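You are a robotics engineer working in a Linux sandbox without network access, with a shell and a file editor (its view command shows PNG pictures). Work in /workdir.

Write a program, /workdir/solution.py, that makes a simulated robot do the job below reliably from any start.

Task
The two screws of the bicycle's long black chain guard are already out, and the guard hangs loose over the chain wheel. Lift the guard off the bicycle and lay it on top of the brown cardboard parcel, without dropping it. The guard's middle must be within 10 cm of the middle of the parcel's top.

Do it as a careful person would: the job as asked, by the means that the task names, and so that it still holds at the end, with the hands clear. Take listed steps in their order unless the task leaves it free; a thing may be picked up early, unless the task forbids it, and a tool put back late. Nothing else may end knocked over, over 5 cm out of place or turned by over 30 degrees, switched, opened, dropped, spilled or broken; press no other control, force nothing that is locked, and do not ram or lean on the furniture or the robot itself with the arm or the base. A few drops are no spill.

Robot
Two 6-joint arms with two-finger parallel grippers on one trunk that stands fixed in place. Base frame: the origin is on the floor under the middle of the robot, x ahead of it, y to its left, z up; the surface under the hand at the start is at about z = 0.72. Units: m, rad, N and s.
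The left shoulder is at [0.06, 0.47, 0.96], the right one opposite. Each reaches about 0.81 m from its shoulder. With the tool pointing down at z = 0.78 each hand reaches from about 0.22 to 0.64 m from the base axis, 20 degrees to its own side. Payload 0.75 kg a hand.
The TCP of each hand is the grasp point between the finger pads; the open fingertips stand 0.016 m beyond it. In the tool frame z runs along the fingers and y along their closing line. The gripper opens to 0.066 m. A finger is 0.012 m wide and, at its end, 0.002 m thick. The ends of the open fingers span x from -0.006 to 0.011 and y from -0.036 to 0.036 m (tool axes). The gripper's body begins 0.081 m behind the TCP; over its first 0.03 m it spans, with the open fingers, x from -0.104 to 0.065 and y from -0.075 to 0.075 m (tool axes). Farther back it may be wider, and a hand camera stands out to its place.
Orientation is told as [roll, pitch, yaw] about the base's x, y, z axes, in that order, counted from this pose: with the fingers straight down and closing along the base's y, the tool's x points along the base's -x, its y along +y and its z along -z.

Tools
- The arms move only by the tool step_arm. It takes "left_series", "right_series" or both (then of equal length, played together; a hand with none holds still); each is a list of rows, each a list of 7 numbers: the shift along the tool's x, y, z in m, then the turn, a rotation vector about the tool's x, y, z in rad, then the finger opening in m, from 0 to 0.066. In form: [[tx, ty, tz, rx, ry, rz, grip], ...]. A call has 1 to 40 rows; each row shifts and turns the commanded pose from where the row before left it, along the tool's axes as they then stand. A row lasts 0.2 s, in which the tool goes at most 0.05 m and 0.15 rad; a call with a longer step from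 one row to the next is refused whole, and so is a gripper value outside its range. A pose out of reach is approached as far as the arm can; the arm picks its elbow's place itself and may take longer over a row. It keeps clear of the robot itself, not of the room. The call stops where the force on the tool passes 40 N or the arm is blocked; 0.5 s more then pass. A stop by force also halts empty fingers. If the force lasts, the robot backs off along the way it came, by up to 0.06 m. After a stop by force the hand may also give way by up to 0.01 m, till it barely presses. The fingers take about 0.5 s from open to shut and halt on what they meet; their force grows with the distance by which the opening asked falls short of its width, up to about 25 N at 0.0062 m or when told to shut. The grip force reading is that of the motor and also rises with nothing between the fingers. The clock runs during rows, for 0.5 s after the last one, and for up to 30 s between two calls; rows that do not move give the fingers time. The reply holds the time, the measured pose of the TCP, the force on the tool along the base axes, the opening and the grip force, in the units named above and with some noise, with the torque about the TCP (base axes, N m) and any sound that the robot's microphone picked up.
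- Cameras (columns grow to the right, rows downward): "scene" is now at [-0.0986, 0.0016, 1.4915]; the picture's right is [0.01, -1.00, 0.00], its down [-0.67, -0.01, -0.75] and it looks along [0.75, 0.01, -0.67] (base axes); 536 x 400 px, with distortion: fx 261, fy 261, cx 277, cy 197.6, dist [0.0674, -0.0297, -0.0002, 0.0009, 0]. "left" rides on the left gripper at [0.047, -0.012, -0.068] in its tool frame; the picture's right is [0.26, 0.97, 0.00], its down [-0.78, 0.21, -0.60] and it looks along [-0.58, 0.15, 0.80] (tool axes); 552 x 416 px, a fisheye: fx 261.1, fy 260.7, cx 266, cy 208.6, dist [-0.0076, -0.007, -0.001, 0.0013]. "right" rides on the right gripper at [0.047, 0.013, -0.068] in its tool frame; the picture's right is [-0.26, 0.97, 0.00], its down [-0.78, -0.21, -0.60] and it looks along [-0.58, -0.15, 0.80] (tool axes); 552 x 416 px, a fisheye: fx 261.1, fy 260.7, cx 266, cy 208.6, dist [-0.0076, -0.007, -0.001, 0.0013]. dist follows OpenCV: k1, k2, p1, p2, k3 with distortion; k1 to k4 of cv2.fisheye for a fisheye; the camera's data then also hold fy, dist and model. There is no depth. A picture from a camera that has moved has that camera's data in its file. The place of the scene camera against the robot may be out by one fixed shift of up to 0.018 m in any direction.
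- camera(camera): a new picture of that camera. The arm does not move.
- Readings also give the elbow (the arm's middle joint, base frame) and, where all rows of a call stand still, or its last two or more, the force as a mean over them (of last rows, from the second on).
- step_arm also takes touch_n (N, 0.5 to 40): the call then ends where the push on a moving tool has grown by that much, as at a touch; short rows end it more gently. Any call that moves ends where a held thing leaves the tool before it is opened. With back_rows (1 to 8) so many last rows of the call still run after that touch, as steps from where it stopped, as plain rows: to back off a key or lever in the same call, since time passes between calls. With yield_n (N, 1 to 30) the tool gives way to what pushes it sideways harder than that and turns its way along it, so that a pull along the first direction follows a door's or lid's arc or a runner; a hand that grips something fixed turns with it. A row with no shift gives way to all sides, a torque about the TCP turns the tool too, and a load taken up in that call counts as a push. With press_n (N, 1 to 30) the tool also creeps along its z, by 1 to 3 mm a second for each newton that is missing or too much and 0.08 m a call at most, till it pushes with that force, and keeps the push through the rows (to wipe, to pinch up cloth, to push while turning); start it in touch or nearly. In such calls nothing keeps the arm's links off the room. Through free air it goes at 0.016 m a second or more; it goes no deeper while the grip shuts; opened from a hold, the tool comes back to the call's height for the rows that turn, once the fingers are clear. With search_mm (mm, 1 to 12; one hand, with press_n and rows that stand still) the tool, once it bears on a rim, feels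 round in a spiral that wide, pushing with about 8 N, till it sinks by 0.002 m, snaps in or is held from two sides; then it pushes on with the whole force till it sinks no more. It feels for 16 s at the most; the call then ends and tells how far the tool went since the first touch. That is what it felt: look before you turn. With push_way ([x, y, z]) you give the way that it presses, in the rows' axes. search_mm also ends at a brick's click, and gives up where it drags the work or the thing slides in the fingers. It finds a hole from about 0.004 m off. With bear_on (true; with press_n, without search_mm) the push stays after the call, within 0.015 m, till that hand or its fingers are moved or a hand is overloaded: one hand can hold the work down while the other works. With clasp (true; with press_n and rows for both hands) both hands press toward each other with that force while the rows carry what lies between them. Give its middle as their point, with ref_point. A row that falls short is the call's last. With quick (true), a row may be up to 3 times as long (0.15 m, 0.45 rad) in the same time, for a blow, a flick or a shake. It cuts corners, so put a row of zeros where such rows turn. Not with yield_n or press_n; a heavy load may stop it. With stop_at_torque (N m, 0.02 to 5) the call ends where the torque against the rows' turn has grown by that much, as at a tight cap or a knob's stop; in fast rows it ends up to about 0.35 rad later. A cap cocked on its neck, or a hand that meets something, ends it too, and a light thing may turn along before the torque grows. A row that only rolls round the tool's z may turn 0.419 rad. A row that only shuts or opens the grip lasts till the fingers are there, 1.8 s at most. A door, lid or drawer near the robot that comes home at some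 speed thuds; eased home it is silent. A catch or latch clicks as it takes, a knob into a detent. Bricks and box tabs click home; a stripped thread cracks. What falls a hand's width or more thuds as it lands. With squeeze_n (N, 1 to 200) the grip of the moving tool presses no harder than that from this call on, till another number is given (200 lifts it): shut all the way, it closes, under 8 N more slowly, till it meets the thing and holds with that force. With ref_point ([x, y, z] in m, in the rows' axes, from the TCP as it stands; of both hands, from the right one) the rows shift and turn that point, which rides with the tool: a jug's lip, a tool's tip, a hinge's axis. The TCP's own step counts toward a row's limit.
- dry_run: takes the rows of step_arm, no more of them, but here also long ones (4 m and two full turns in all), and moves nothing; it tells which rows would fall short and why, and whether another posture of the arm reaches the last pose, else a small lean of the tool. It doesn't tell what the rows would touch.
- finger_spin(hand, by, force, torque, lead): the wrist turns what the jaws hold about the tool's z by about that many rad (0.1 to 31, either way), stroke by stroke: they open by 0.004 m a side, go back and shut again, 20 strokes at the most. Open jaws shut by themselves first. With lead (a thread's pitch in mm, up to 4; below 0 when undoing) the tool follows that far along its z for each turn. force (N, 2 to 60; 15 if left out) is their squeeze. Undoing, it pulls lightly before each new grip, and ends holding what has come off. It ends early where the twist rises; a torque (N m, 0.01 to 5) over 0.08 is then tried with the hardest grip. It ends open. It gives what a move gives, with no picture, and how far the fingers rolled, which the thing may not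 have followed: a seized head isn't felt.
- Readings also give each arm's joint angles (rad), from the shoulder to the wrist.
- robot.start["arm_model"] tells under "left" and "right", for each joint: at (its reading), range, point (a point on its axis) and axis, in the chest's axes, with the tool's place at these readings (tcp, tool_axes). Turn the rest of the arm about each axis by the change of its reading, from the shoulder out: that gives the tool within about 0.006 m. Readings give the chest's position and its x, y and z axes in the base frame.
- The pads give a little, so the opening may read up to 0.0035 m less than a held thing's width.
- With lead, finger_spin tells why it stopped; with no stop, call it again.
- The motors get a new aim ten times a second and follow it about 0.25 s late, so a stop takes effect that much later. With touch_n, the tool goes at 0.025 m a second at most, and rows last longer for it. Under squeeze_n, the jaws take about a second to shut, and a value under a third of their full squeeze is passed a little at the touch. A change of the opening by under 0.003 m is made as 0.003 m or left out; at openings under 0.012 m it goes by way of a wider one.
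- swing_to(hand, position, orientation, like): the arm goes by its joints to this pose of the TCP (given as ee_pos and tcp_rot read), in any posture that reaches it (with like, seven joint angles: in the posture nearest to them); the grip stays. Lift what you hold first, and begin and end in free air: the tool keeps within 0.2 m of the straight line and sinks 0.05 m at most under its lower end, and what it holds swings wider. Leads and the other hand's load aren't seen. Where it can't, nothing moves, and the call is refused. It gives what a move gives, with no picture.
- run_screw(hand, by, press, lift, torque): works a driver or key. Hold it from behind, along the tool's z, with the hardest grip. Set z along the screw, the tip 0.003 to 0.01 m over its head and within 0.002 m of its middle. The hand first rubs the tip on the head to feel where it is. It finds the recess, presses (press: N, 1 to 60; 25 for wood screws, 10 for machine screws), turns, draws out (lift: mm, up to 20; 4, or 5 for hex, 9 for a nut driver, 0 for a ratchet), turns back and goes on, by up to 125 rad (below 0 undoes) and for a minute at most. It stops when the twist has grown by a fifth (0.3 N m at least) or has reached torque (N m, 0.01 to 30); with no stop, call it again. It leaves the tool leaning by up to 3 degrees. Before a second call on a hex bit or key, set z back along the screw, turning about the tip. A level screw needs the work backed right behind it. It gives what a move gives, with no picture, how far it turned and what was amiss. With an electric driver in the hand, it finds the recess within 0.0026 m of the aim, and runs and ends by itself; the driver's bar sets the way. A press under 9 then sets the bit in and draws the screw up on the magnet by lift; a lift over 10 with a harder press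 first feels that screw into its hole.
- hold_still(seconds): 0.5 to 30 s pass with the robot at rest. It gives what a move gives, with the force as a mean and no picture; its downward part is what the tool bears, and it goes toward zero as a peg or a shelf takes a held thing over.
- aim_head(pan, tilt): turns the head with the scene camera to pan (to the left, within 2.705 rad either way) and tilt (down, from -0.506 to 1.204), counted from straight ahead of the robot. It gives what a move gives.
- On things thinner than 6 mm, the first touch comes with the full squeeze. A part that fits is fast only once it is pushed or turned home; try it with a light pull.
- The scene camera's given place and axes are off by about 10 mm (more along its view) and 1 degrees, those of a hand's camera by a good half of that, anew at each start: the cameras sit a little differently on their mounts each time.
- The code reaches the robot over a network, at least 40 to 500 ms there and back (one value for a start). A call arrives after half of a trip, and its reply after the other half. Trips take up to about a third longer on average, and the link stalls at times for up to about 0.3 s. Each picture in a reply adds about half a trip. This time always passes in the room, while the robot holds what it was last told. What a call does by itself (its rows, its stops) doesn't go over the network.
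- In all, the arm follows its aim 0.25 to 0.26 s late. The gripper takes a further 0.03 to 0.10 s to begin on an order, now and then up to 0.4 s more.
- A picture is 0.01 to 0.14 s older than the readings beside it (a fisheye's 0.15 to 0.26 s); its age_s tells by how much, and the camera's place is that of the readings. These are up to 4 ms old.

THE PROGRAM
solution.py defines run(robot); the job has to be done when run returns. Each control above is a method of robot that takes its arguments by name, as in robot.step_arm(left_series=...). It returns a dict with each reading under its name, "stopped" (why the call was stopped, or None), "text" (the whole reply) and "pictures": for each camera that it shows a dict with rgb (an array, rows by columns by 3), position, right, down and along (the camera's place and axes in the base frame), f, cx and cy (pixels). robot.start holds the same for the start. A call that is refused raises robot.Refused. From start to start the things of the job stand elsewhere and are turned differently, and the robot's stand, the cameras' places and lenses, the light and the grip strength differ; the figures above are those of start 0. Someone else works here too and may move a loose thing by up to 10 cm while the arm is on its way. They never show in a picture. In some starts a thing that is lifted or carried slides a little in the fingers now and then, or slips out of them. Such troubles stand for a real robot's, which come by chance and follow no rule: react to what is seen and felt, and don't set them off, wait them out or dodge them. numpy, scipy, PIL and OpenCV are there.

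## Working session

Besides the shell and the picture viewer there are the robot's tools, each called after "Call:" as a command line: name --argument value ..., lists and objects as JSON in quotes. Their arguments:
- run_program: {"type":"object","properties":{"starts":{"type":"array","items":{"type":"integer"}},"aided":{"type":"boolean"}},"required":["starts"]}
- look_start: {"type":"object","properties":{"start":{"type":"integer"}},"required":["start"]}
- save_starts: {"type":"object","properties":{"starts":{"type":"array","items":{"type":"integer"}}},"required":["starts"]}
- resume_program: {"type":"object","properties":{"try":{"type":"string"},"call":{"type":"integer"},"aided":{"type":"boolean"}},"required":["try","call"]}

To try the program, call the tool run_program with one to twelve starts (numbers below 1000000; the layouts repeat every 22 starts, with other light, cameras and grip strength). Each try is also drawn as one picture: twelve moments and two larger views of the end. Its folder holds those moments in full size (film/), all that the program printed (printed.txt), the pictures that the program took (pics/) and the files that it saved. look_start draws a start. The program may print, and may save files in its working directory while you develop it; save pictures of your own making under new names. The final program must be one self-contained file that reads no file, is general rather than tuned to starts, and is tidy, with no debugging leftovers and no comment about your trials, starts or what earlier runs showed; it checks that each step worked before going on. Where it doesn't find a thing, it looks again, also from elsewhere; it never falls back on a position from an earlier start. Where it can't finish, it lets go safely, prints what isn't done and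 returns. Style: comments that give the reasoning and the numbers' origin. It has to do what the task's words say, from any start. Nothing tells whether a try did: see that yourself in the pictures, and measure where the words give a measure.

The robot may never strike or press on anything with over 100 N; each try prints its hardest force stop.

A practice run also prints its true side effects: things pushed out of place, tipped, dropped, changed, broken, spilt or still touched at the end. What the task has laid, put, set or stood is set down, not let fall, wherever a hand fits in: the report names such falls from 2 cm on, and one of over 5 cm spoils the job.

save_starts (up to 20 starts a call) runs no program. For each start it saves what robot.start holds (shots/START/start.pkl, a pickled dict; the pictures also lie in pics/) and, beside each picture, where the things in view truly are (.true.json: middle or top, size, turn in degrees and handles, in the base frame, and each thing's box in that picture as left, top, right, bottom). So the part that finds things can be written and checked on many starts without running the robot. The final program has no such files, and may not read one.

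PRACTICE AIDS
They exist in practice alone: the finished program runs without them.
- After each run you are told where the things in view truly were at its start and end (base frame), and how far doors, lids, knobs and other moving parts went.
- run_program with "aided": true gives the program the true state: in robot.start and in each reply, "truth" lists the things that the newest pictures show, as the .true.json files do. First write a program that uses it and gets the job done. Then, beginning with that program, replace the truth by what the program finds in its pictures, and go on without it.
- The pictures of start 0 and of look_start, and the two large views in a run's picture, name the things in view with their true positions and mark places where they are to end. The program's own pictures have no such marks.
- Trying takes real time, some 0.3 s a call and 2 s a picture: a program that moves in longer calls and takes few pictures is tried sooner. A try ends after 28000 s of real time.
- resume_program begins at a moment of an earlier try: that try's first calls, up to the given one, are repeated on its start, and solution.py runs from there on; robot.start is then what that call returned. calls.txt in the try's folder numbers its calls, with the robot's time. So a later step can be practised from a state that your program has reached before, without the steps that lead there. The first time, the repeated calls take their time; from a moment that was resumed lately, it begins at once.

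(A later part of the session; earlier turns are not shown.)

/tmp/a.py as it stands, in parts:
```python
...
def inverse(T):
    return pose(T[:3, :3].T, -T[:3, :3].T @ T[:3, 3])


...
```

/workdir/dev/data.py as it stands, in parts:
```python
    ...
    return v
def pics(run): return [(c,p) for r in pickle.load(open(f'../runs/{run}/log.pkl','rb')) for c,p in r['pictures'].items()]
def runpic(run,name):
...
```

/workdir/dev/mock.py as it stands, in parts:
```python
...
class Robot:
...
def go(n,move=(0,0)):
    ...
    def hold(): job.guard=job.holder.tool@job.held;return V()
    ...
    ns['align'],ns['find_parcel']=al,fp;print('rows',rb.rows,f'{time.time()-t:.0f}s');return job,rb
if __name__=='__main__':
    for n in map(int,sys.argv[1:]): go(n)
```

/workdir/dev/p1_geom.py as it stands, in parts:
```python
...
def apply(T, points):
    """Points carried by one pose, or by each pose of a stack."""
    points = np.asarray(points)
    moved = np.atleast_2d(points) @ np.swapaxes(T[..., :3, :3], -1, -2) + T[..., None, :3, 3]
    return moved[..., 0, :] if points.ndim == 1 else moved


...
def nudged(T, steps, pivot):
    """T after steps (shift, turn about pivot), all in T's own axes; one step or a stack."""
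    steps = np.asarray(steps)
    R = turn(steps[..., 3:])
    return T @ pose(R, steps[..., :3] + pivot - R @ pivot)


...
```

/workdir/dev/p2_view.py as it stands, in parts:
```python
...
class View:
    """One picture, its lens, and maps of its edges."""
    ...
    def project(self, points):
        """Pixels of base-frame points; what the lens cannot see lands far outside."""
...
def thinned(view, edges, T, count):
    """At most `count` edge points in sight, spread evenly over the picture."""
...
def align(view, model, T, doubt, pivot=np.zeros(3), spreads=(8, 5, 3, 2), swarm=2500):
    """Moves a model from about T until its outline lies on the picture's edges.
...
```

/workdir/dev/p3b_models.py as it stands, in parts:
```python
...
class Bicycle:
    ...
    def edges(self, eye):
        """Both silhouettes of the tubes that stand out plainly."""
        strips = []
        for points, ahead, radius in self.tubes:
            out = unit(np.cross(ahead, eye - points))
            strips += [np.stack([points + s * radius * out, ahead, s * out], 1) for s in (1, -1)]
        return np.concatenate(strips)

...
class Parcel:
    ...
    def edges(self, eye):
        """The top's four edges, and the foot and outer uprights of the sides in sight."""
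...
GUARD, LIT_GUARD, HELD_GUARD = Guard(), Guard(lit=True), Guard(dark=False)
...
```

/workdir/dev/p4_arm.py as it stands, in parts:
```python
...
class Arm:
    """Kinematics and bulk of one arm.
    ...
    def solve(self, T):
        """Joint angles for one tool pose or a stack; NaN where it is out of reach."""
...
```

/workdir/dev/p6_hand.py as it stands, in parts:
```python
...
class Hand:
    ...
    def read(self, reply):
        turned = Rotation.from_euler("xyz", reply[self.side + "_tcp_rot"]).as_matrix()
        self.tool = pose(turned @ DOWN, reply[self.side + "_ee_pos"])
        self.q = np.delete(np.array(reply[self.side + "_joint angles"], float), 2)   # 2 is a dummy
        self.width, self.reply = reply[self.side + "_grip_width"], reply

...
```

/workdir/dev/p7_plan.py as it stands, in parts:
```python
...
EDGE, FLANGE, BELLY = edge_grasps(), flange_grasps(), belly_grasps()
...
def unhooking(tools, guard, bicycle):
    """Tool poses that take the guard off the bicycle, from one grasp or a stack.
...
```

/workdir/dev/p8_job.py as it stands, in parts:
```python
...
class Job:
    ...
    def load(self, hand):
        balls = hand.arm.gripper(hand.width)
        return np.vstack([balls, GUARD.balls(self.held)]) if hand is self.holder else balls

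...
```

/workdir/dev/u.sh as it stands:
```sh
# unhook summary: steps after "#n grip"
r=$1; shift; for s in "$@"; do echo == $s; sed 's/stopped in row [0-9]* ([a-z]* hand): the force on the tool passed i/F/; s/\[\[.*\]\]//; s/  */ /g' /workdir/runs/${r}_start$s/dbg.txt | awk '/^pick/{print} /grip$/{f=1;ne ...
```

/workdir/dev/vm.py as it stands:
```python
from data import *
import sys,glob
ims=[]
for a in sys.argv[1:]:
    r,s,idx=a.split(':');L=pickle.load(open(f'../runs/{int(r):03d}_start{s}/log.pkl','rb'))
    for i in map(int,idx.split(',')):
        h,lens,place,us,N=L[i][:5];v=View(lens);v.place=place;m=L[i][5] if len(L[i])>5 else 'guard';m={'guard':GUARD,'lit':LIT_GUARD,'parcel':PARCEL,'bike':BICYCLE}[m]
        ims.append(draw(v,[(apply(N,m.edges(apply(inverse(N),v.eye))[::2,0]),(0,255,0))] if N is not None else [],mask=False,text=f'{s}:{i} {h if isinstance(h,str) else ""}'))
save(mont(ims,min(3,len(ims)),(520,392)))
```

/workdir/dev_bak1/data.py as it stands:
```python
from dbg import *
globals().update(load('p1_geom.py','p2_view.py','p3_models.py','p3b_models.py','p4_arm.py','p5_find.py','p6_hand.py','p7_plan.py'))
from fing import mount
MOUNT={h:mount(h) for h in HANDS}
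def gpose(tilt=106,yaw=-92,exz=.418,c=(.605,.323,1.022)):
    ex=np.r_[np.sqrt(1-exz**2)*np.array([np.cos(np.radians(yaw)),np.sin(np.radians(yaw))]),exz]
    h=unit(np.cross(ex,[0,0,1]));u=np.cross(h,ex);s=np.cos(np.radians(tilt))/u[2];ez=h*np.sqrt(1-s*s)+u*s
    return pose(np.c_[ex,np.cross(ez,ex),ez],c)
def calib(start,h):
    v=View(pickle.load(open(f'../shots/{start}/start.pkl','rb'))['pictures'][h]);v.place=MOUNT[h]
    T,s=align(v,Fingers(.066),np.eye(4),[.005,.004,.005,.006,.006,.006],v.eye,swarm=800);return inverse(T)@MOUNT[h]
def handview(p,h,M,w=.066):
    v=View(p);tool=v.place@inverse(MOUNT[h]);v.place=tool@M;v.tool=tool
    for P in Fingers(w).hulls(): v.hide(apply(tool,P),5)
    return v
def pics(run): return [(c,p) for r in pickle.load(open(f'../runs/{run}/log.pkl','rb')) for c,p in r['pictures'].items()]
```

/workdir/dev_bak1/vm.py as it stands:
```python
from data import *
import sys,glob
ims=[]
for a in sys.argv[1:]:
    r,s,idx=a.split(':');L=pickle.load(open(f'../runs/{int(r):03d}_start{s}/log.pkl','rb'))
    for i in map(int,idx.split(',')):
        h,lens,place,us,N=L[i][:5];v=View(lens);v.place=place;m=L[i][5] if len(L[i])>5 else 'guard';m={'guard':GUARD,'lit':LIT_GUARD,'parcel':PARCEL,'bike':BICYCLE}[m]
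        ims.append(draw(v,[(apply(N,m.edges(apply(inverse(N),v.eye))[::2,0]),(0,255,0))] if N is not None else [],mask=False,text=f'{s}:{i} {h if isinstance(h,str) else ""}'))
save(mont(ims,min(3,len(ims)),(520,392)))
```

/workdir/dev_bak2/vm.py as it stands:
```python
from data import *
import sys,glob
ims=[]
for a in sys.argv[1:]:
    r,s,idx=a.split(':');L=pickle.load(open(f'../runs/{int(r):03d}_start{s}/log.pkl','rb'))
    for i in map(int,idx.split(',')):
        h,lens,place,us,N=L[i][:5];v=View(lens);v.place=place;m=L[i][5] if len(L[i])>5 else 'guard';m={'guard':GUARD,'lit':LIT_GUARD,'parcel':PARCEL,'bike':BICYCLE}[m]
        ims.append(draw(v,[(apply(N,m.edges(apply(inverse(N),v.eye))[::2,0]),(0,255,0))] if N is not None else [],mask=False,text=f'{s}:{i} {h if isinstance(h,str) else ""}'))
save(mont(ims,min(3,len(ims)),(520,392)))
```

```bash
cd /workdir/dev; N=9 sh u.sh 057 403 400 399 425 422 421 427 447 444 443 449 | grep -v -E "hold|parcel|cost" | sed 's/\[ */[/g'; tail -5 ../runs/057_start422/printed.txt; tail -3 ../runs/057_start422/calls.txt; tail -4 ../runs/057_start422/dbg.txt
```

```text
== 403
pick left E 24 [5.6 6.1 6.7 7. 7.5]
SETBACK the guard is not where the hand expected it
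pick left E 53 [5.4 5.8 6.6 6.8 7.3]
  !0  [-2 0 -10] [-1 2 0] w40 [624 162 1022] -47 107 [0.866, 1.178] cr-1.5
  !0  [-3 -7 -5] [0 0 -1] w36 [626 160 1042] -49 117 [0.903, 1.181] cr-1.5
  !0  [-1 -3 -6] [1 1 -1] w35 [625 155 1055] -49 120 [0.925, 1.185] cr-1.5
  !0  [2 5 5] [-1 -1 1] w31 [632 148 1071] -46 127 [0.899, 1.242] cr-1.5
  !0  [2 5 5] [0 0 0] w31 [621 135 1076] -47 128 [0.907, 1.245] cr-1.5
  !0  [1 2 1] [0 0 0] w31 [604 116 1078] -47 128 [0.909, 1.246] cr-1.5
== 400
pick left E 48 [2.6 2.9 2.9 3.4 3.7 3.9]
  !0  [-1 1 -9] [0 1 0] w39 [605 123 1022] -92 107 [0.866, 1.178] cr-1.8
  !0  [-1 0 -11] [1 1 0] w36 [606 122 1034] -93 112 [0.89, 1.179] cr-1.8
  !0  [-1 -5 -4] [1 0 -1] w34 [602 111 1055] -95 120 [0.916, 1.194] cr-1.8
  !0  [1 1 6] [-1 0 1] w30 [598 105 1074] -95 129 [0.905, 1.243] cr-1.8
  !0  [0 1 3] [-1 0 0] w30 [580 102 1077] -95 129 [0.909, 1.244] cr-1.8
  !0  [-1 0 2] [0 0 0] w30 [556 100 1080] -96 129 [0.914, 1.246] cr-1.8
== 399
pick left E 52 [3. 3.1 3.2 3.2 3.7]
  !0  [0 1 -10] [0 2 0] w40 [705 223 1022] -92 106 [0.866, 1.178] cr-1.6
  !0  [2 1 -17] [1 1 0] w39 [706 222 1030] -93 109 [0.88, 1.18] cr-1.6
  !1  [9 9 -26] [1 2 1] w36 [706 223 1032] -94 115 [0.886, 1.178] cr-6.0
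  !2  [14 15 -34] [4 1 1] w32 [708 226 1036] -97 128 [0.901, 1.172] cr-18.4
  !1  [9 8 -21] [2 1 0] w32 [682 224 1056] -90 129 [0.938, 1.174] cr-25.0
  !0  [-4 -7 0] [-1 1 0] w31 [644 206 1078] -88 128 [0.941, 1.215] cr-25.0
== 425
pick left E 55 [5.9 6.3 6.6 7.1]
  !0  [0 0 -13] [0 1 0] w40 [624 161 1022] -47 106 [0.865, 1.178] cr-1.6
  !0  [1 0 -19] [0 2 0] w37 [624 161 1022] -47 106 [0.866, 1.178] cr-1.6
  !0  [-4 -8 5] [0 -1 -1] w33 [612 150 1060] -45 114 [0.933, 1.187] cr-1.6
  !0  [0 1 3] [0 0 0] w32 [608 142 1063] -43 112 [0.929, 1.198] cr-1.6
  !0  [2 5 1] [0 0 0] w31 [619 125 1058] -47 116 [0.866, 1.251] cr-1.6
  !0  [0 1 4] [0 -1 0] w31 [601 104 1066] -47 115 [0.873, 1.26] cr-1.6
SETBACK the guard is not where the hand expected it
SETBACK the guard is not where the hand expected it
== 422
pick left E 79 [3.7 3.8 4.3 4.5 4.7 4.8]
  !0  [0 0 -10] [0 1 0] w39 [605 123 1022] -92 106 [0.865, 1.178] cr-1.6
  !0  [-2 -2 -7] [0 0 -1] w35 [605 121 1037] -93 111 [0.891, 1.183] cr-1.7
  !0  [1 -1 0] [0 0 0] w29 [609 104 1054] -97 122 [0.878, 1.231] cr-1.7
  !0  [1 0 3] [0 0 0] w29 [590 100 1063] -97 119 [0.884, 1.243] cr-1.7
  !0  [1 2 1] [0 0 0] w29 [575 99 1066] -97 120 [0.887, 1.245] cr-1.7
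  !0  [-1 0 1] [0 0 0] w29 [549 97 1071] -96 119 [0.892, 1.249] cr-1.7
== 421
pick left E 113 [5.6 6.1 6.3]
  !0 SETBACK the fingers missed the guard
  !0 [5] survey [708 214 1018] [523 -108] s2.00 z-0.29 cr221
pick left E 82 [4.3 4.5 4.7]
  !0 pick left E 82 [4.3 4.5 4.7]
  !0 [6] see 0.86 3,87,107
  !0 [7] see 0.88 23,88,28
  !0 [8] see 0.84 34,60,16
  !0  [1 2 -11] [0 1 0] w40 [706 223 1022] -92 107 [0.865, 1.178] cr-3.3
== 427
pick left E 83 [4.4 4.5 5. 5.2]
  !0  [0 3 -11] [0 2 0] w41 [705 223 1022] -92 106 [0.865, 1.178] cr-1.8
  !2  stopped in row 12 (left hand): the force on the tool passed [3 7 -25] [1 2 1] w38 [705 223 1
  !0  [11 15 -32] [2 2 1] w35 [705 224 1024] -93 110 [0.871, 1.177] cr-4.4
  !2  F[24 20 -39] [3 -1 2] w33 [707 225 1025] -94 114 [0.874, 1.176] cr-11.5
  !2  stopped in row 11 (left hand): the force on the tool passed [36 25 -47] [5 -3 1] w31 [709 2
  !2  F[53 27 -54] [6 -4 1] w30 [709 229 1027] -98 129 [0.884, 1.169] cr-30.5
  !2  F[1 26 -42] [7 0 -2] w29 [710 227 1026] -97 125 [0.88, 1.172] cr-31.1
  !0  [9 14 -24] [3 0 0] w31 [692 216 1050] -91 117 [0.913, 1.187] cr-31.1
== 447
pick left E 54 [5.3 5.9 6. 6.8]
  !0  [0 0 -13] [1 1 0] w39 [624 161 1022] -47 106 [0.865, 1.178] cr-1.6
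  !0  [2 -1 -20] [0 2 1] w36 [624 162 1022] -47 107 [0.867, 1.178] cr-1.6
  !1  [7 7 -31] [0 3 1] w34 [624 163 1024] -48 111 [0.871, 1.178] cr-7.1
  !1  [0 -12 -9] [2 0 -1] w31 [604 138 1055] -43 117 [0.916, 1.194] cr-7.2
  !0  [0 0 6] [0 -1 0] w31 [599 131 1073] -43 116 [0.915, 1.23] cr-7.2
  !0  [-2 1 9] [-1 -1 0] w31 [585 113 1077] -42 116 [0.919, 1.235] cr-7.2
== 444
pick left E 78 [3.5 3.5 4.1 4.4 4.8 4.8]
  !0  [0 0 -9] [0 2 1] w44 [605 123 1022] -92 106 [0.865, 1.178] cr-1.6
  !0  [-4 -3 -5] [1 1 -1] w36 [605 121 1031] -93 108 [0.88, 1.183] cr-1.7
  !0  [2 0 -19] [2 1 0] w32 [605 122 1032] -95 116 [0.883, 1.181] cr-7.8
  !1  [9 3 -22] [3 0 -1] w30 [604 124 1038] -96 123 [0.898, 1.177] cr-15.1
  !1  [8 4 -16] [1 0 0] w30 [582 124 1050] -90 122 [0.913, 1.186] cr-15.1
  !0  [-2 -3 -2] [0 1 0] w30 [549 110 1064] -91 121 [0.923, 1.205] cr-15.1
== 443
pick left E 83 [4.3 4.4 4.7 5. ]
  !0  [1 3 -11] [0 1 0] w41 [705 223 1022] -92 107 [0.865, 1.178] cr-2.0
  !0  [-2 -3 -4] [1 0 -1] w35 [705 220 1038] -94 113 [0.893, 1.183] cr-2.1
  !1  [5 -1 -18] [1 0 -1] w32 [705 221 1038] -95 119 [0.896, 1.181] cr-6.6
  !3  F[12 6 -28] [3 -2 0] w31 [707 223 1039] -97 128 [0.903, 1.175] cr-17.9
  !2  stopped in row 10 (left hand): the force on the tool passed [25 14 -40] [4 -2 0] w31 [706 2
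  !0  [5 0 -18] [0 2 0] w30 [657 209 1054] -91 128 [0.907, 1.202] cr-44.2
== 449
pick left E 113 [5.8 6.1 6.7 7.3]
  !0 SETBACK the fingers missed the guard
  !0 [5] survey [710 216 1020] [541 -85] s2.00 z-0.29 cr221
pick left E 82 [4.8 4.8 5. 5.8 6. ]
  !0 pick left E 82 [4.8 4.8 5. 5.8 6. ]
  !0 [6] see 0.82 2,88,108
  !0 [7] see 0.81 22,86,27
  !0 [8] see 0.77 35,61,16
  !0  [1 3 -11] [0 2 0] w41 [706 223 1022] -92 106 [0.865, 1.178] cr-2.9
35 55.5 s camera
36 56.9 s hold_still
37 57.2 s camera
 [1 0 3] [0 0 0] w29 [ 590  100 1063] -97 119 [0.884, 1.243] cr-1.7
 [1 2 1] [0 0 0] w29 [ 575   99 1066] -97 120 [0.887, 1.245] cr-1.7
 [-1  0  1] [0 0 0] w29 [ 549   97 1071] -96 119 [0.892, 1.249] cr-1.7
#35 lay
```

```bash
cd /workdir/dev; grep '!' ../runs/057_start427/dbg.txt | head -8 | cut -c1-120; grep '!' ../runs/057_start399/dbg.txt | head -4 | cut -c1-120; cat > n7.py <<'E'
from data import *
import sys
class DBG: variant=staticmethod(lambda V:V[0])
unhooking.__globals__['DBG']=DBG
for s in (403,400,399,425,422,427,447,444,443):
    sn=[x for x in pickle.load(open(f'../runs/057_start{s}/snaps.pkl','rb')) if x['tag']=='grip'][-1];a=Arm('left');j=sn['job'];T=j['guard']@EDGE.tools[sn['args'][2]]
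    q=a.solve(np.stack([T]+unhooking(T,j['guard'],j['bicycle'])));print(s,sn['call'],np.round(q[0],2),'dq2',np.round(1000*(q[1:,1]-q[0,1])).astype(int),'dq3',np.round(1000*(q[1:,2]-q[0,2])).astype(int),'slack',np.round(1000*sn['hands'][0]['slack'][1:3]),'bias',np.round(1000*sn['hands'][0]['bias'][1:3]))
E
python3 n7.py; ls ../runs/057_start422; cat ../runs/057_start422/printed.txt | tail
```

```text
  ! t48 n7 row 5  F e41 p[ 690  199 1081] q[0.23, 0.7, 0.83, 0.92, 0.84, -1.63] f[17  0  8]
  ! t52 n12 row 12 F e17 p[ 689  200 1082] q[0.23, 0.71, 0.78, 0.87, 0.88, -1.57] f[-19   5  -6]
  ! t58 n14 row 4  F e93 p[ 684  201 1086] q[0.23, 0.71, 0.75, 0.83, 0.93, -1.52] f[-15   3  -6]
  ! t61 n24 row 9  F e64 p[ 682  202 1086] q[0.23, 0.7, 0.76, 0.83, 0.93, -1.53] f[-20   3  -8]
  ! t63 n16 row 5  F e73 p[ 680  203 1085] q[0.23, 0.69, 0.79, 0.83, 0.93, -1.57] f[-26   6 -10]
  ! t65 n29 row 11 F e74 p[ 677  204 1083] q[0.23, 0.67, 0.82, 0.83, 0.92, -1.59] f[-10   3  -4]
  ! t67 n20 row 6  F e89 p[ 672  206 1082] q[0.23, 0.64, 0.87, 0.83, 0.9, -1.62] f[-20   3  -8]
  ! t70 n36 row 9  F e89 p[ 671  206 1082] q[0.24, 0.63, 0.9, 0.83, 0.89, -1.64] f[-4  0 -3]
  ! t51 n8 row 7  F e73 p[ 680  192 1089] q[0.28, 0.61, 0.93, 0.79, 0.73, -1.62] f[-19   6  -6]
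  ! t57 n13 row 6  F e76 p[ 675  193 1089] q[0.29, 0.58, 0.98, 0.79, 0.7, -1.63] f[-4  1 -1]
  ! t62 n21 row 19 F e51 p[ 669  194 1089] q[0.29, 0.56, 1.02, 0.78, 0.69, -1.66] f[-7  2 -3]
  ! t70 n14 row 5  F e91 p[ 665  193 1090] q[0.3, 0.54, 1.04, 0.76, 0.68, -1.66] f[-8  2 -5]
403 41 [ 0.67  0.53  1.18 -1.1   0.65  0.57] dq2 [-6  2 29 46 56 61] dq3 [ -39 -102 -185 -240 -274 -299] slack [18. -6.] bias [-20.  -5.]
400 22 [ 0.57  0.43  1.2   0.13  0.57 -0.94] dq2 [  -6   -9  -32  -72 -119 -185] dq3 [-40 -84 -85 -50   6  86] slack [18. -6.] bias [-20.  -2.]
399 18 [ 0.27  0.63  0.98  0.91  0.68 -1.76] dq2 [  -8  -19  -66 -128 -193 -279] dq3 [-35 -64 -22  56 146 264] slack [18. -6.] bias [-17.   0.]
425 22 [ 0.67  0.52  1.27 -1.43  0.57  0.92] dq2 [-9 -6 14 25 30 30] dq3 [ -34  -88 -160 -204 -230 -246] slack [18. -6.] bias [-17.  -2.]
422 21 [ 0.58  0.41  1.27  0.15  0.43 -0.98] dq2 [  -8  -14  -38  -77 -123 -187] dq3 [-36 -76 -77 -43   8  85] slack [18. -6.] bias [-22.   2.]
427 23 [ 0.26  0.61  1.06  1.14  0.59 -1.97] dq2 [ -11  -24  -71 -130 -193 -276] dq3 [-30 -56 -16  57 143 255] slack [18. -6.] bias [-18.  -3.]
447 23 [ 0.67  0.53  1.22 -1.24  0.62  0.72] dq2 [-7 -1 22 37 45 48] dq3 [ -37  -96 -174 -224 -255 -276] slack [18. -6.] bias [-16. -11.]
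444 21 [ 0.6   0.46  1.19 -0.    0.5  -0.84] dq2 [  -7  -11  -34  -74 -120 -186] dq3 [-38 -80 -81 -45  10  92] slack [18. -6.] bias [-19.  -4.]
443 22 [ 0.27  0.61  1.07  1.13  0.57 -1.99] dq2 [ -12  -27  -73 -131 -193 -275] dq3 [-27 -50 -11  59 143 253] slack [-18.   6.] bias [-23.  10.]
calls.txt
dbg.txt
film
film.png
log.pkl
pics
printed.txt
snaps.pkl
solution.py
```

```bash
cd /workdir/dev; free -m | head -2; cat /sys/fs/cgroup/memory.max 2>/dev/null; cat > mem.py <<'E'
from mock import *
import resource
for n in map(int,sys.argv[1:]): go(n);print('peak MB',resource.getrusage(0).ru_maxrss//1024)
E
OMP_NUM_THREADS=1 python3 mem.py 4 19 8 | cut -c1-60; for s in 403 421 449; do sed -n 1,8p ../runs/057_start$s/dbg.txt | cut -c1-100; done; sed -n '/hold/,$p' ../runs/057_start425/dbg.txt | cut -c1-110; sed -n '/meet/,$p' ../runs/057_start447/dbg.txt | cut -c1-110
```

```text
               total        used        free      shared  buff/cache   available
Mem:            3984         342        3272          13         596        3642
4: pick left E 77 [2.8 2.7 3.  3.7 3.3 4. ] | cost 3.8 | pla
peak MB 322
19: pick left E 49 [2.8 3.2 3.8] | cost inf | meet 2.1 3 [[0
peak MB 512
8: pick right F 76 [11.2  3.2  3.6  4.   3.5  3.3] | cost 3.
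peak MB 599
[0] survey [ 629  158 1025] [ 700 -174] s2.00 z-0.29 cr221
pick left E 24 [5.6 6.1 6.7 7.  7.5]
way m0.022 -5/20/31 -> -5/26/37 sp3
[1] see 0.83 5,107,120
[2] see 0.87 -7,97,97
[3] see 0.70 14,87,23
[4] see 0.54 33,64,13
SETBACK the guard is not where the hand expected it
[0] survey [ 730  231 1024] [546 -93] s2.00 z-0.29 cr221
pick left E 113 [5.6 6.1 6.3]
[1] see 0.88 -14,79,85
[2] see 0.88 4,79,107
[3] see 0.90 20,83,31
[4] see 0.84 33,59,15
#21 grip
SETBACK the fingers missed the guard
[0] survey [ 729  224 1017] [556 -78] s2.00 z-0.29 cr221
pick left E 113 [5.8 6.1 6.7 7.3]
[1] see 0.86 -11,64,94
[2] see 0.88 2,81,108
[3] see 0.83 19,81,30
[4] see 0.81 35,60,16
#20 grip
SETBACK the fingers missed the guard
[5] hold 0.95 43,56,1 z96,-28,-3
[6] parcel 1.00 [ 0.696 -0.146  0.87 ] tilt0
cost inf
#40 hand_over
meet 2.6 4 [[0.97, -0.1, -0.22], [0.13, 0.98, 0.14], [0.2, -0.16, 0.97], [0.41, 0.03, 1.2]]
way m0.033 -1/13/55 -> -8/49/64 sp-14
[7] hold 0.72 43,56,1 z96,-28,-2
[8] see 0.38 34,-113,93
[9] see 0.43 24,-128,108
[10] see 0.46 21,-130,110
[11] see 0.47 23,-129,110
SETBACK the guard is not where the hand expected it
#62 lay
[12] hold 0.71 43,55,2 z95,-32,1
[13] parcel 1.00 [ 0.695 -0.146  0.87 ] tilt0
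cost inf
#66 hand_over
meet 2.0 4 [[0.97, -0.1, -0.22], [0.13, 0.98, 0.14], [0.2, -0.16, 0.97], [0.41, 0.03, 1.2]]
[14] hold 0.70 42,55,1 z95,-32,-1
[15] see 0.48 33,-118,87
[16] see 0.50 12,-110,150
[17] see 0.54 22,-142,98
[18] see 0.44 23,-144,84
SETBACK the guard is not where the hand expected it
#85 lay
[19] hold 0.68 46,69,4 z44,-90,2
[20] parcel 1.00 [ 0.698 -0.143  0.87 ] tilt0
cost inf
#89 hand_over
meet 3.0 6 [[0.48, 0.54, -0.69], [-0.27, 0.84, 0.47], [0.84, -0.04, 0.54], [0.34, 0.13, 1.11]]
[21] hold 0.76 47,65,2 z22,-98,-5
SETBACK there is no free way for the arm
  ! t225 n40 row 33 F e81 p[340 218 819] q[0.66, 0.24, 2.55, 2.84, 0.48, -0.83] f[  2  -5 -11]
meet 2.4 4 [[0.97, -0.1, -0.22], [0.13, 0.98, 0.14], [0.2, -0.16, 0.97], [0.41, 0.03, 1.2]]
[7] hold 0.80 45,62,1 z56,-83,-1
[8] see 0.81 39,-93,116
[9] see 0.55 27,-50,32
[10] hold 0.87 28,-2,16 z-4,100,5
cost 3.9
place c3.9 at[-20  20  42] roll140 yaw96
[11] parcel 1.00 [ 0.686 -0.146  0.87 ] tilt0
[12] hold 1.00 29,5,15 z2,100,-3
[13] parcel 0.90 [ 0.728 -0.13   0.868] tilt3
SETBACK the parcel is out of reach
#67 lay
[14] hold 1.00 30,5,15 z1,100,-3
[15] parcel 1.00 [ 0.688 -0.146  0.87 ] tilt0
cost 3.9
place c3.9 at[-20  20  42] roll140 yaw96
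[16] parcel 1.00 [ 0.687 -0.146  0.87 ] tilt0
[17] hold 1.00 30,6,15 z1,100,-3
[18] parcel 0.96 [ 0.697 -0.157  0.868] tilt1
place c4.3 at[-20  20  42] roll140 yaw96
 [2 0 6] [ 1  0 -1] w3 [ 668 -157  915] 138 144 [0.87, 0.96] cr-7.2
 [ 0 -3 -4] [-1  0  0] w40 [ 668 -158  911] 139 150 [0.87, 0.953] cr-7.2
 [-1  2  0] [0 0 0] w40 [ 673 -145  917] 138 141 [0.87, 0.964] cr-7.2
 [-1  1 -2] [0 0 0] w40 [ 657 -162  885] 138 180 [0.87, 0.901] cr-7.2
 [0 0 0] [0 0 0] w40 [ 657 -162  885] 138 180 [0.87, 0.901] cr-7.2
[19] survey [ 657 -144  883] [ 683 -150] s1.47 z-0.99 cr227
```

```bash
cd /workdir/dev; python3 vm.py 57:425:5,7,8,15 57:403:4 57:447:13
```

```text
(no output)
```

View /workdir/pics/a.jpg

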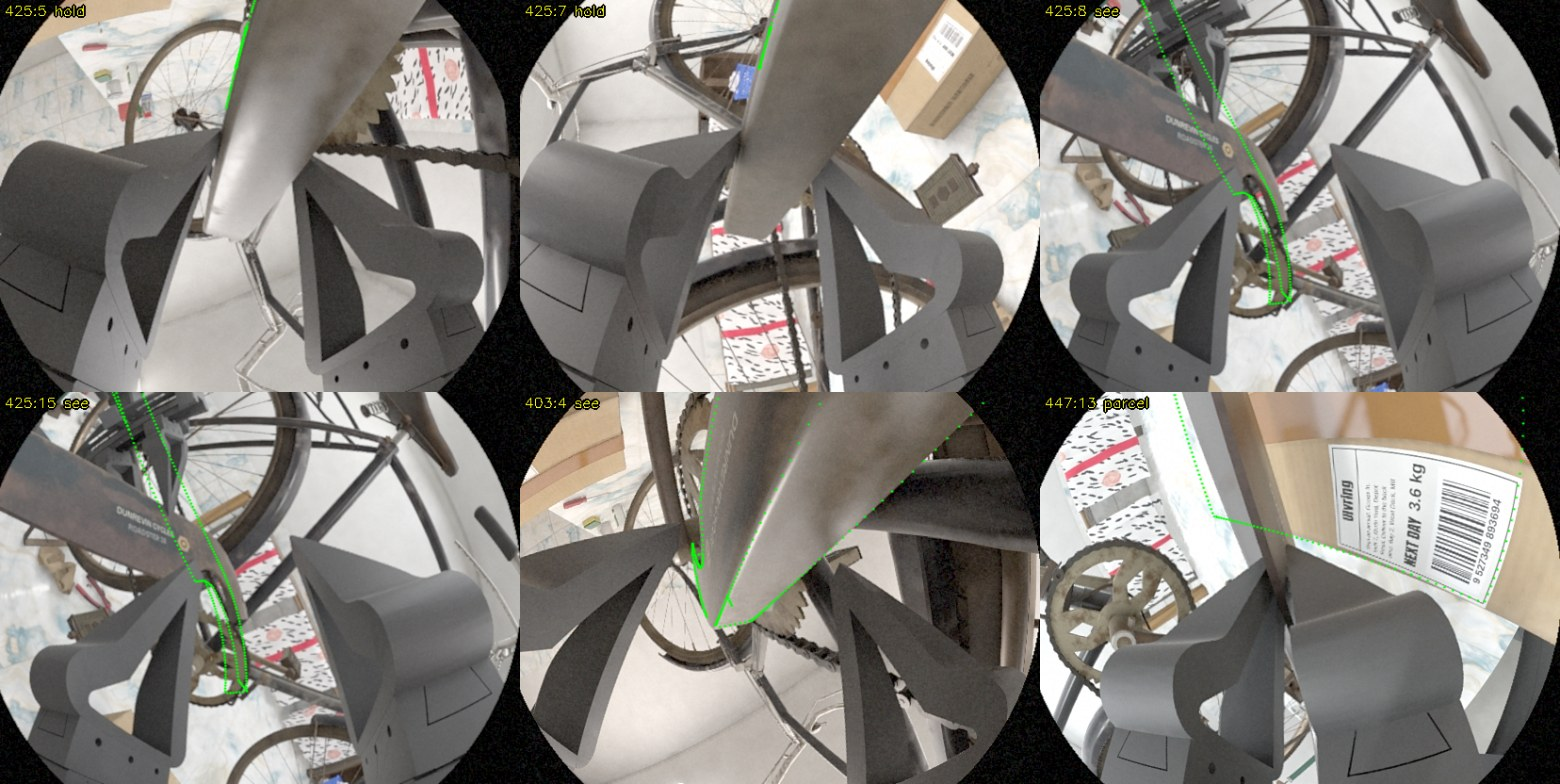

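```bash
cd /workdir/dev; cat > hold.py <<'E'
from data import *
import glob,re,sys
def samples():
    for d in sorted(glob.glob('../runs/0[3-9]*')):
        try: S=pickle.load(open(d+'/snaps.pkl','rb'));L=pickle.load(open(d+'/log.pkl','rb'));txt=open(d+'/dbg.txt').read()
        except: continue
        m=re.search(r'#(\d+) lay\n\[(\d+)\] hold',txt)
        if not m: continue
        s=[x for x in S if x['call']==int(m[1]) and x['tag']=='lay'][0]
        if s['family']!=0: continue
        tag,lens,place,us,N=L[int(m[2])][:5];v=View(lens);v.place=place;v.usable=us;tool=place@inverse(s['hands'][s['holder']]['mount'])
        yield d[8:].replace('_start',':'),v,tool,s['job']['held'],N
def lean(tool,N): z=(inverse(N)@tool)[:3,2];return np.degrees(np.arctan2(z[0],-z[1]))
if __name__=='__main__':
  for name,v,tool,held,N in samples():
    pivot,line=inverse(held)[:3,3],np.abs(held[1,:3]);doubt=np.r_[0.005 - 0.003 * line, 0.035 + 0.05 * line];o=''
    for a in np.arange(-.6,.61,.3):
        T,s=align(v,HELD_GUARD,nudged(tool@held,np.r_[0,0,0,a*held[1,:3]],pivot),doubt*1.5,pivot,swarm=800)
        e=thinned(v,HELD_GUARD.edges(apply(inverse(T),v.eye)),T,250);px=len(np.unique(np.round(v.project(apply(T,e[:,0]))/6),axis=0))*6 if len(e) else 0
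        o+=f' {lean(tool,T):4.0f}:{s:.2f}:{px:<4d}'
    print(name.ljust(8),f'prior{lean(tool,tool@held):4.0f} got{lean(tool,N):4.0f} |',o)
E
OMP_NUM_THREADS=1 python3 hold.py
```

```text
057:399  prior  28 got  31 |    -5:0.37:846    30:0.44:486    31:0.87:474    37:0.49:510    63:0.67:144 
057:400  prior  12 got   3 |    -5:0.64:696     2:0.70:660     6:0.84:570     6:0.80:582    47:0.58:474 
057:403  prior  32 got  25 |    25:0.50:696    25:0.59:672    25:0.67:672    30:0.51:612    52:0.18:492 
057:405  prior  24 got  16 |     9:0.64:618    12:0.71:816    12:0.70:606    50:0.55:474    58:0.81:168 
057:421  prior  28 got  23 |    18:0.52:516    22:0.79:504    23:0.82:456    48:0.58:432    62:0.94:228 
057:425  prior  40 got  74 |    22:0.46:558    27:0.71:690    28:0.55:684    61:0.51:474    74:0.00:120 
057:427  prior  32 got  26 |    23:0.40:702    25:0.53:660    26:0.61:618    52:0.57:462    64:0.93:150 
057:443  prior  32 got  29 |    11:0.48:624    17:0.64:576    30:0.73:492    30:0.75:516    67:0.76:126 
057:444  prior  12 got  15 |    -5:0.48:780    -4:0.51:756    14:0.74:648    15:0.76:630    30:0.61:672 
057:447  prior  36 got  35 |     8:0.38:612    37:0.43:642    36:0.43:624    55:0.49:468    70:0.45:138 
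057:449  prior  28 got  25 |     6:0.61:618    12:0.58:570    16:0.61:552    26:0.53:486    49:0.46:432 
```

```bash
cd /workdir/runs; python3 - <<'E'
import glob,re,numpy as np
for d in sorted(glob.glob('0[3-9]*')):
    try: t=open(d+'/dbg.txt').read()
    except: continue
    for m in re.finditer(r'parcel 1.00 \[(.*?)\] tilt0\n\[\d+\] hold.*\n\[\d+\] parcel (\S+) \[(.*?)\] tilt(\d+)\n(?:.*\n){0,4}? (\[.*?\]) (\[.*?\]) w',t):
        a,b=np.array(m[1].split(),float),np.array(m[3].split(),float);print(d[:3]+':'+d[9:],m[2],np.round(1000*(b-a)).astype(int),m[4],'dz',m[5].strip('[]').split()[-1],end=' | ')
E
```

```text
039:264 0.54 [ 22 -16  10] 4 dz -3 | 039:276 0.92 [ 8 -7 -2] 1 dz 4 | 039:278 0.94 [ 4 -5 -6] 1 dz 9 | 039:283 1.00 [14 -3  0] 2 dz 7 | 040:294 0.74 [-5  6  1] 1 dz -1 | 040:295 0.88 [-4  4  1] 1 dz 7 | 040:300 0.47 [10 -1 -1] 1 dz 5 | 040:303 0.94 [13 12  0] 1 dz 10 | 040:338 0.95 [13  8 -1] 1 dz 1 | 042:290 0.00 [0 0 0] 0 dz 6 | 042:316 0.91 [-32  -4  -1] 1 dz 0 | 042:360 0.87 [2 2 0] 0 dz 0 | 044:315 0.66 [ 6 -5 -1] 1 dz 8 | 057:399 0.33 [-3  0  0] 0 dz 9 | 057:400 0.64 [-2 -7 -1] 1 dz -1 | 057:403 0.00 [0 0 0] 0 dz 2 | 057:421 0.75 [13  4 -1] 1 dz 10 | 057:427 0.61 [-5  5  0] 0 dz 9 | 057:443 0.31 [-4  0  0] 0 dz 7 | 057:444 0.54 [-5  8  2] 1 dz 8 | 057:447 0.96 [ 10 -11  -2] 1 dz 6 | 057:449 0.42 [ 2 -2  0] 0 dz 14 | 
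```

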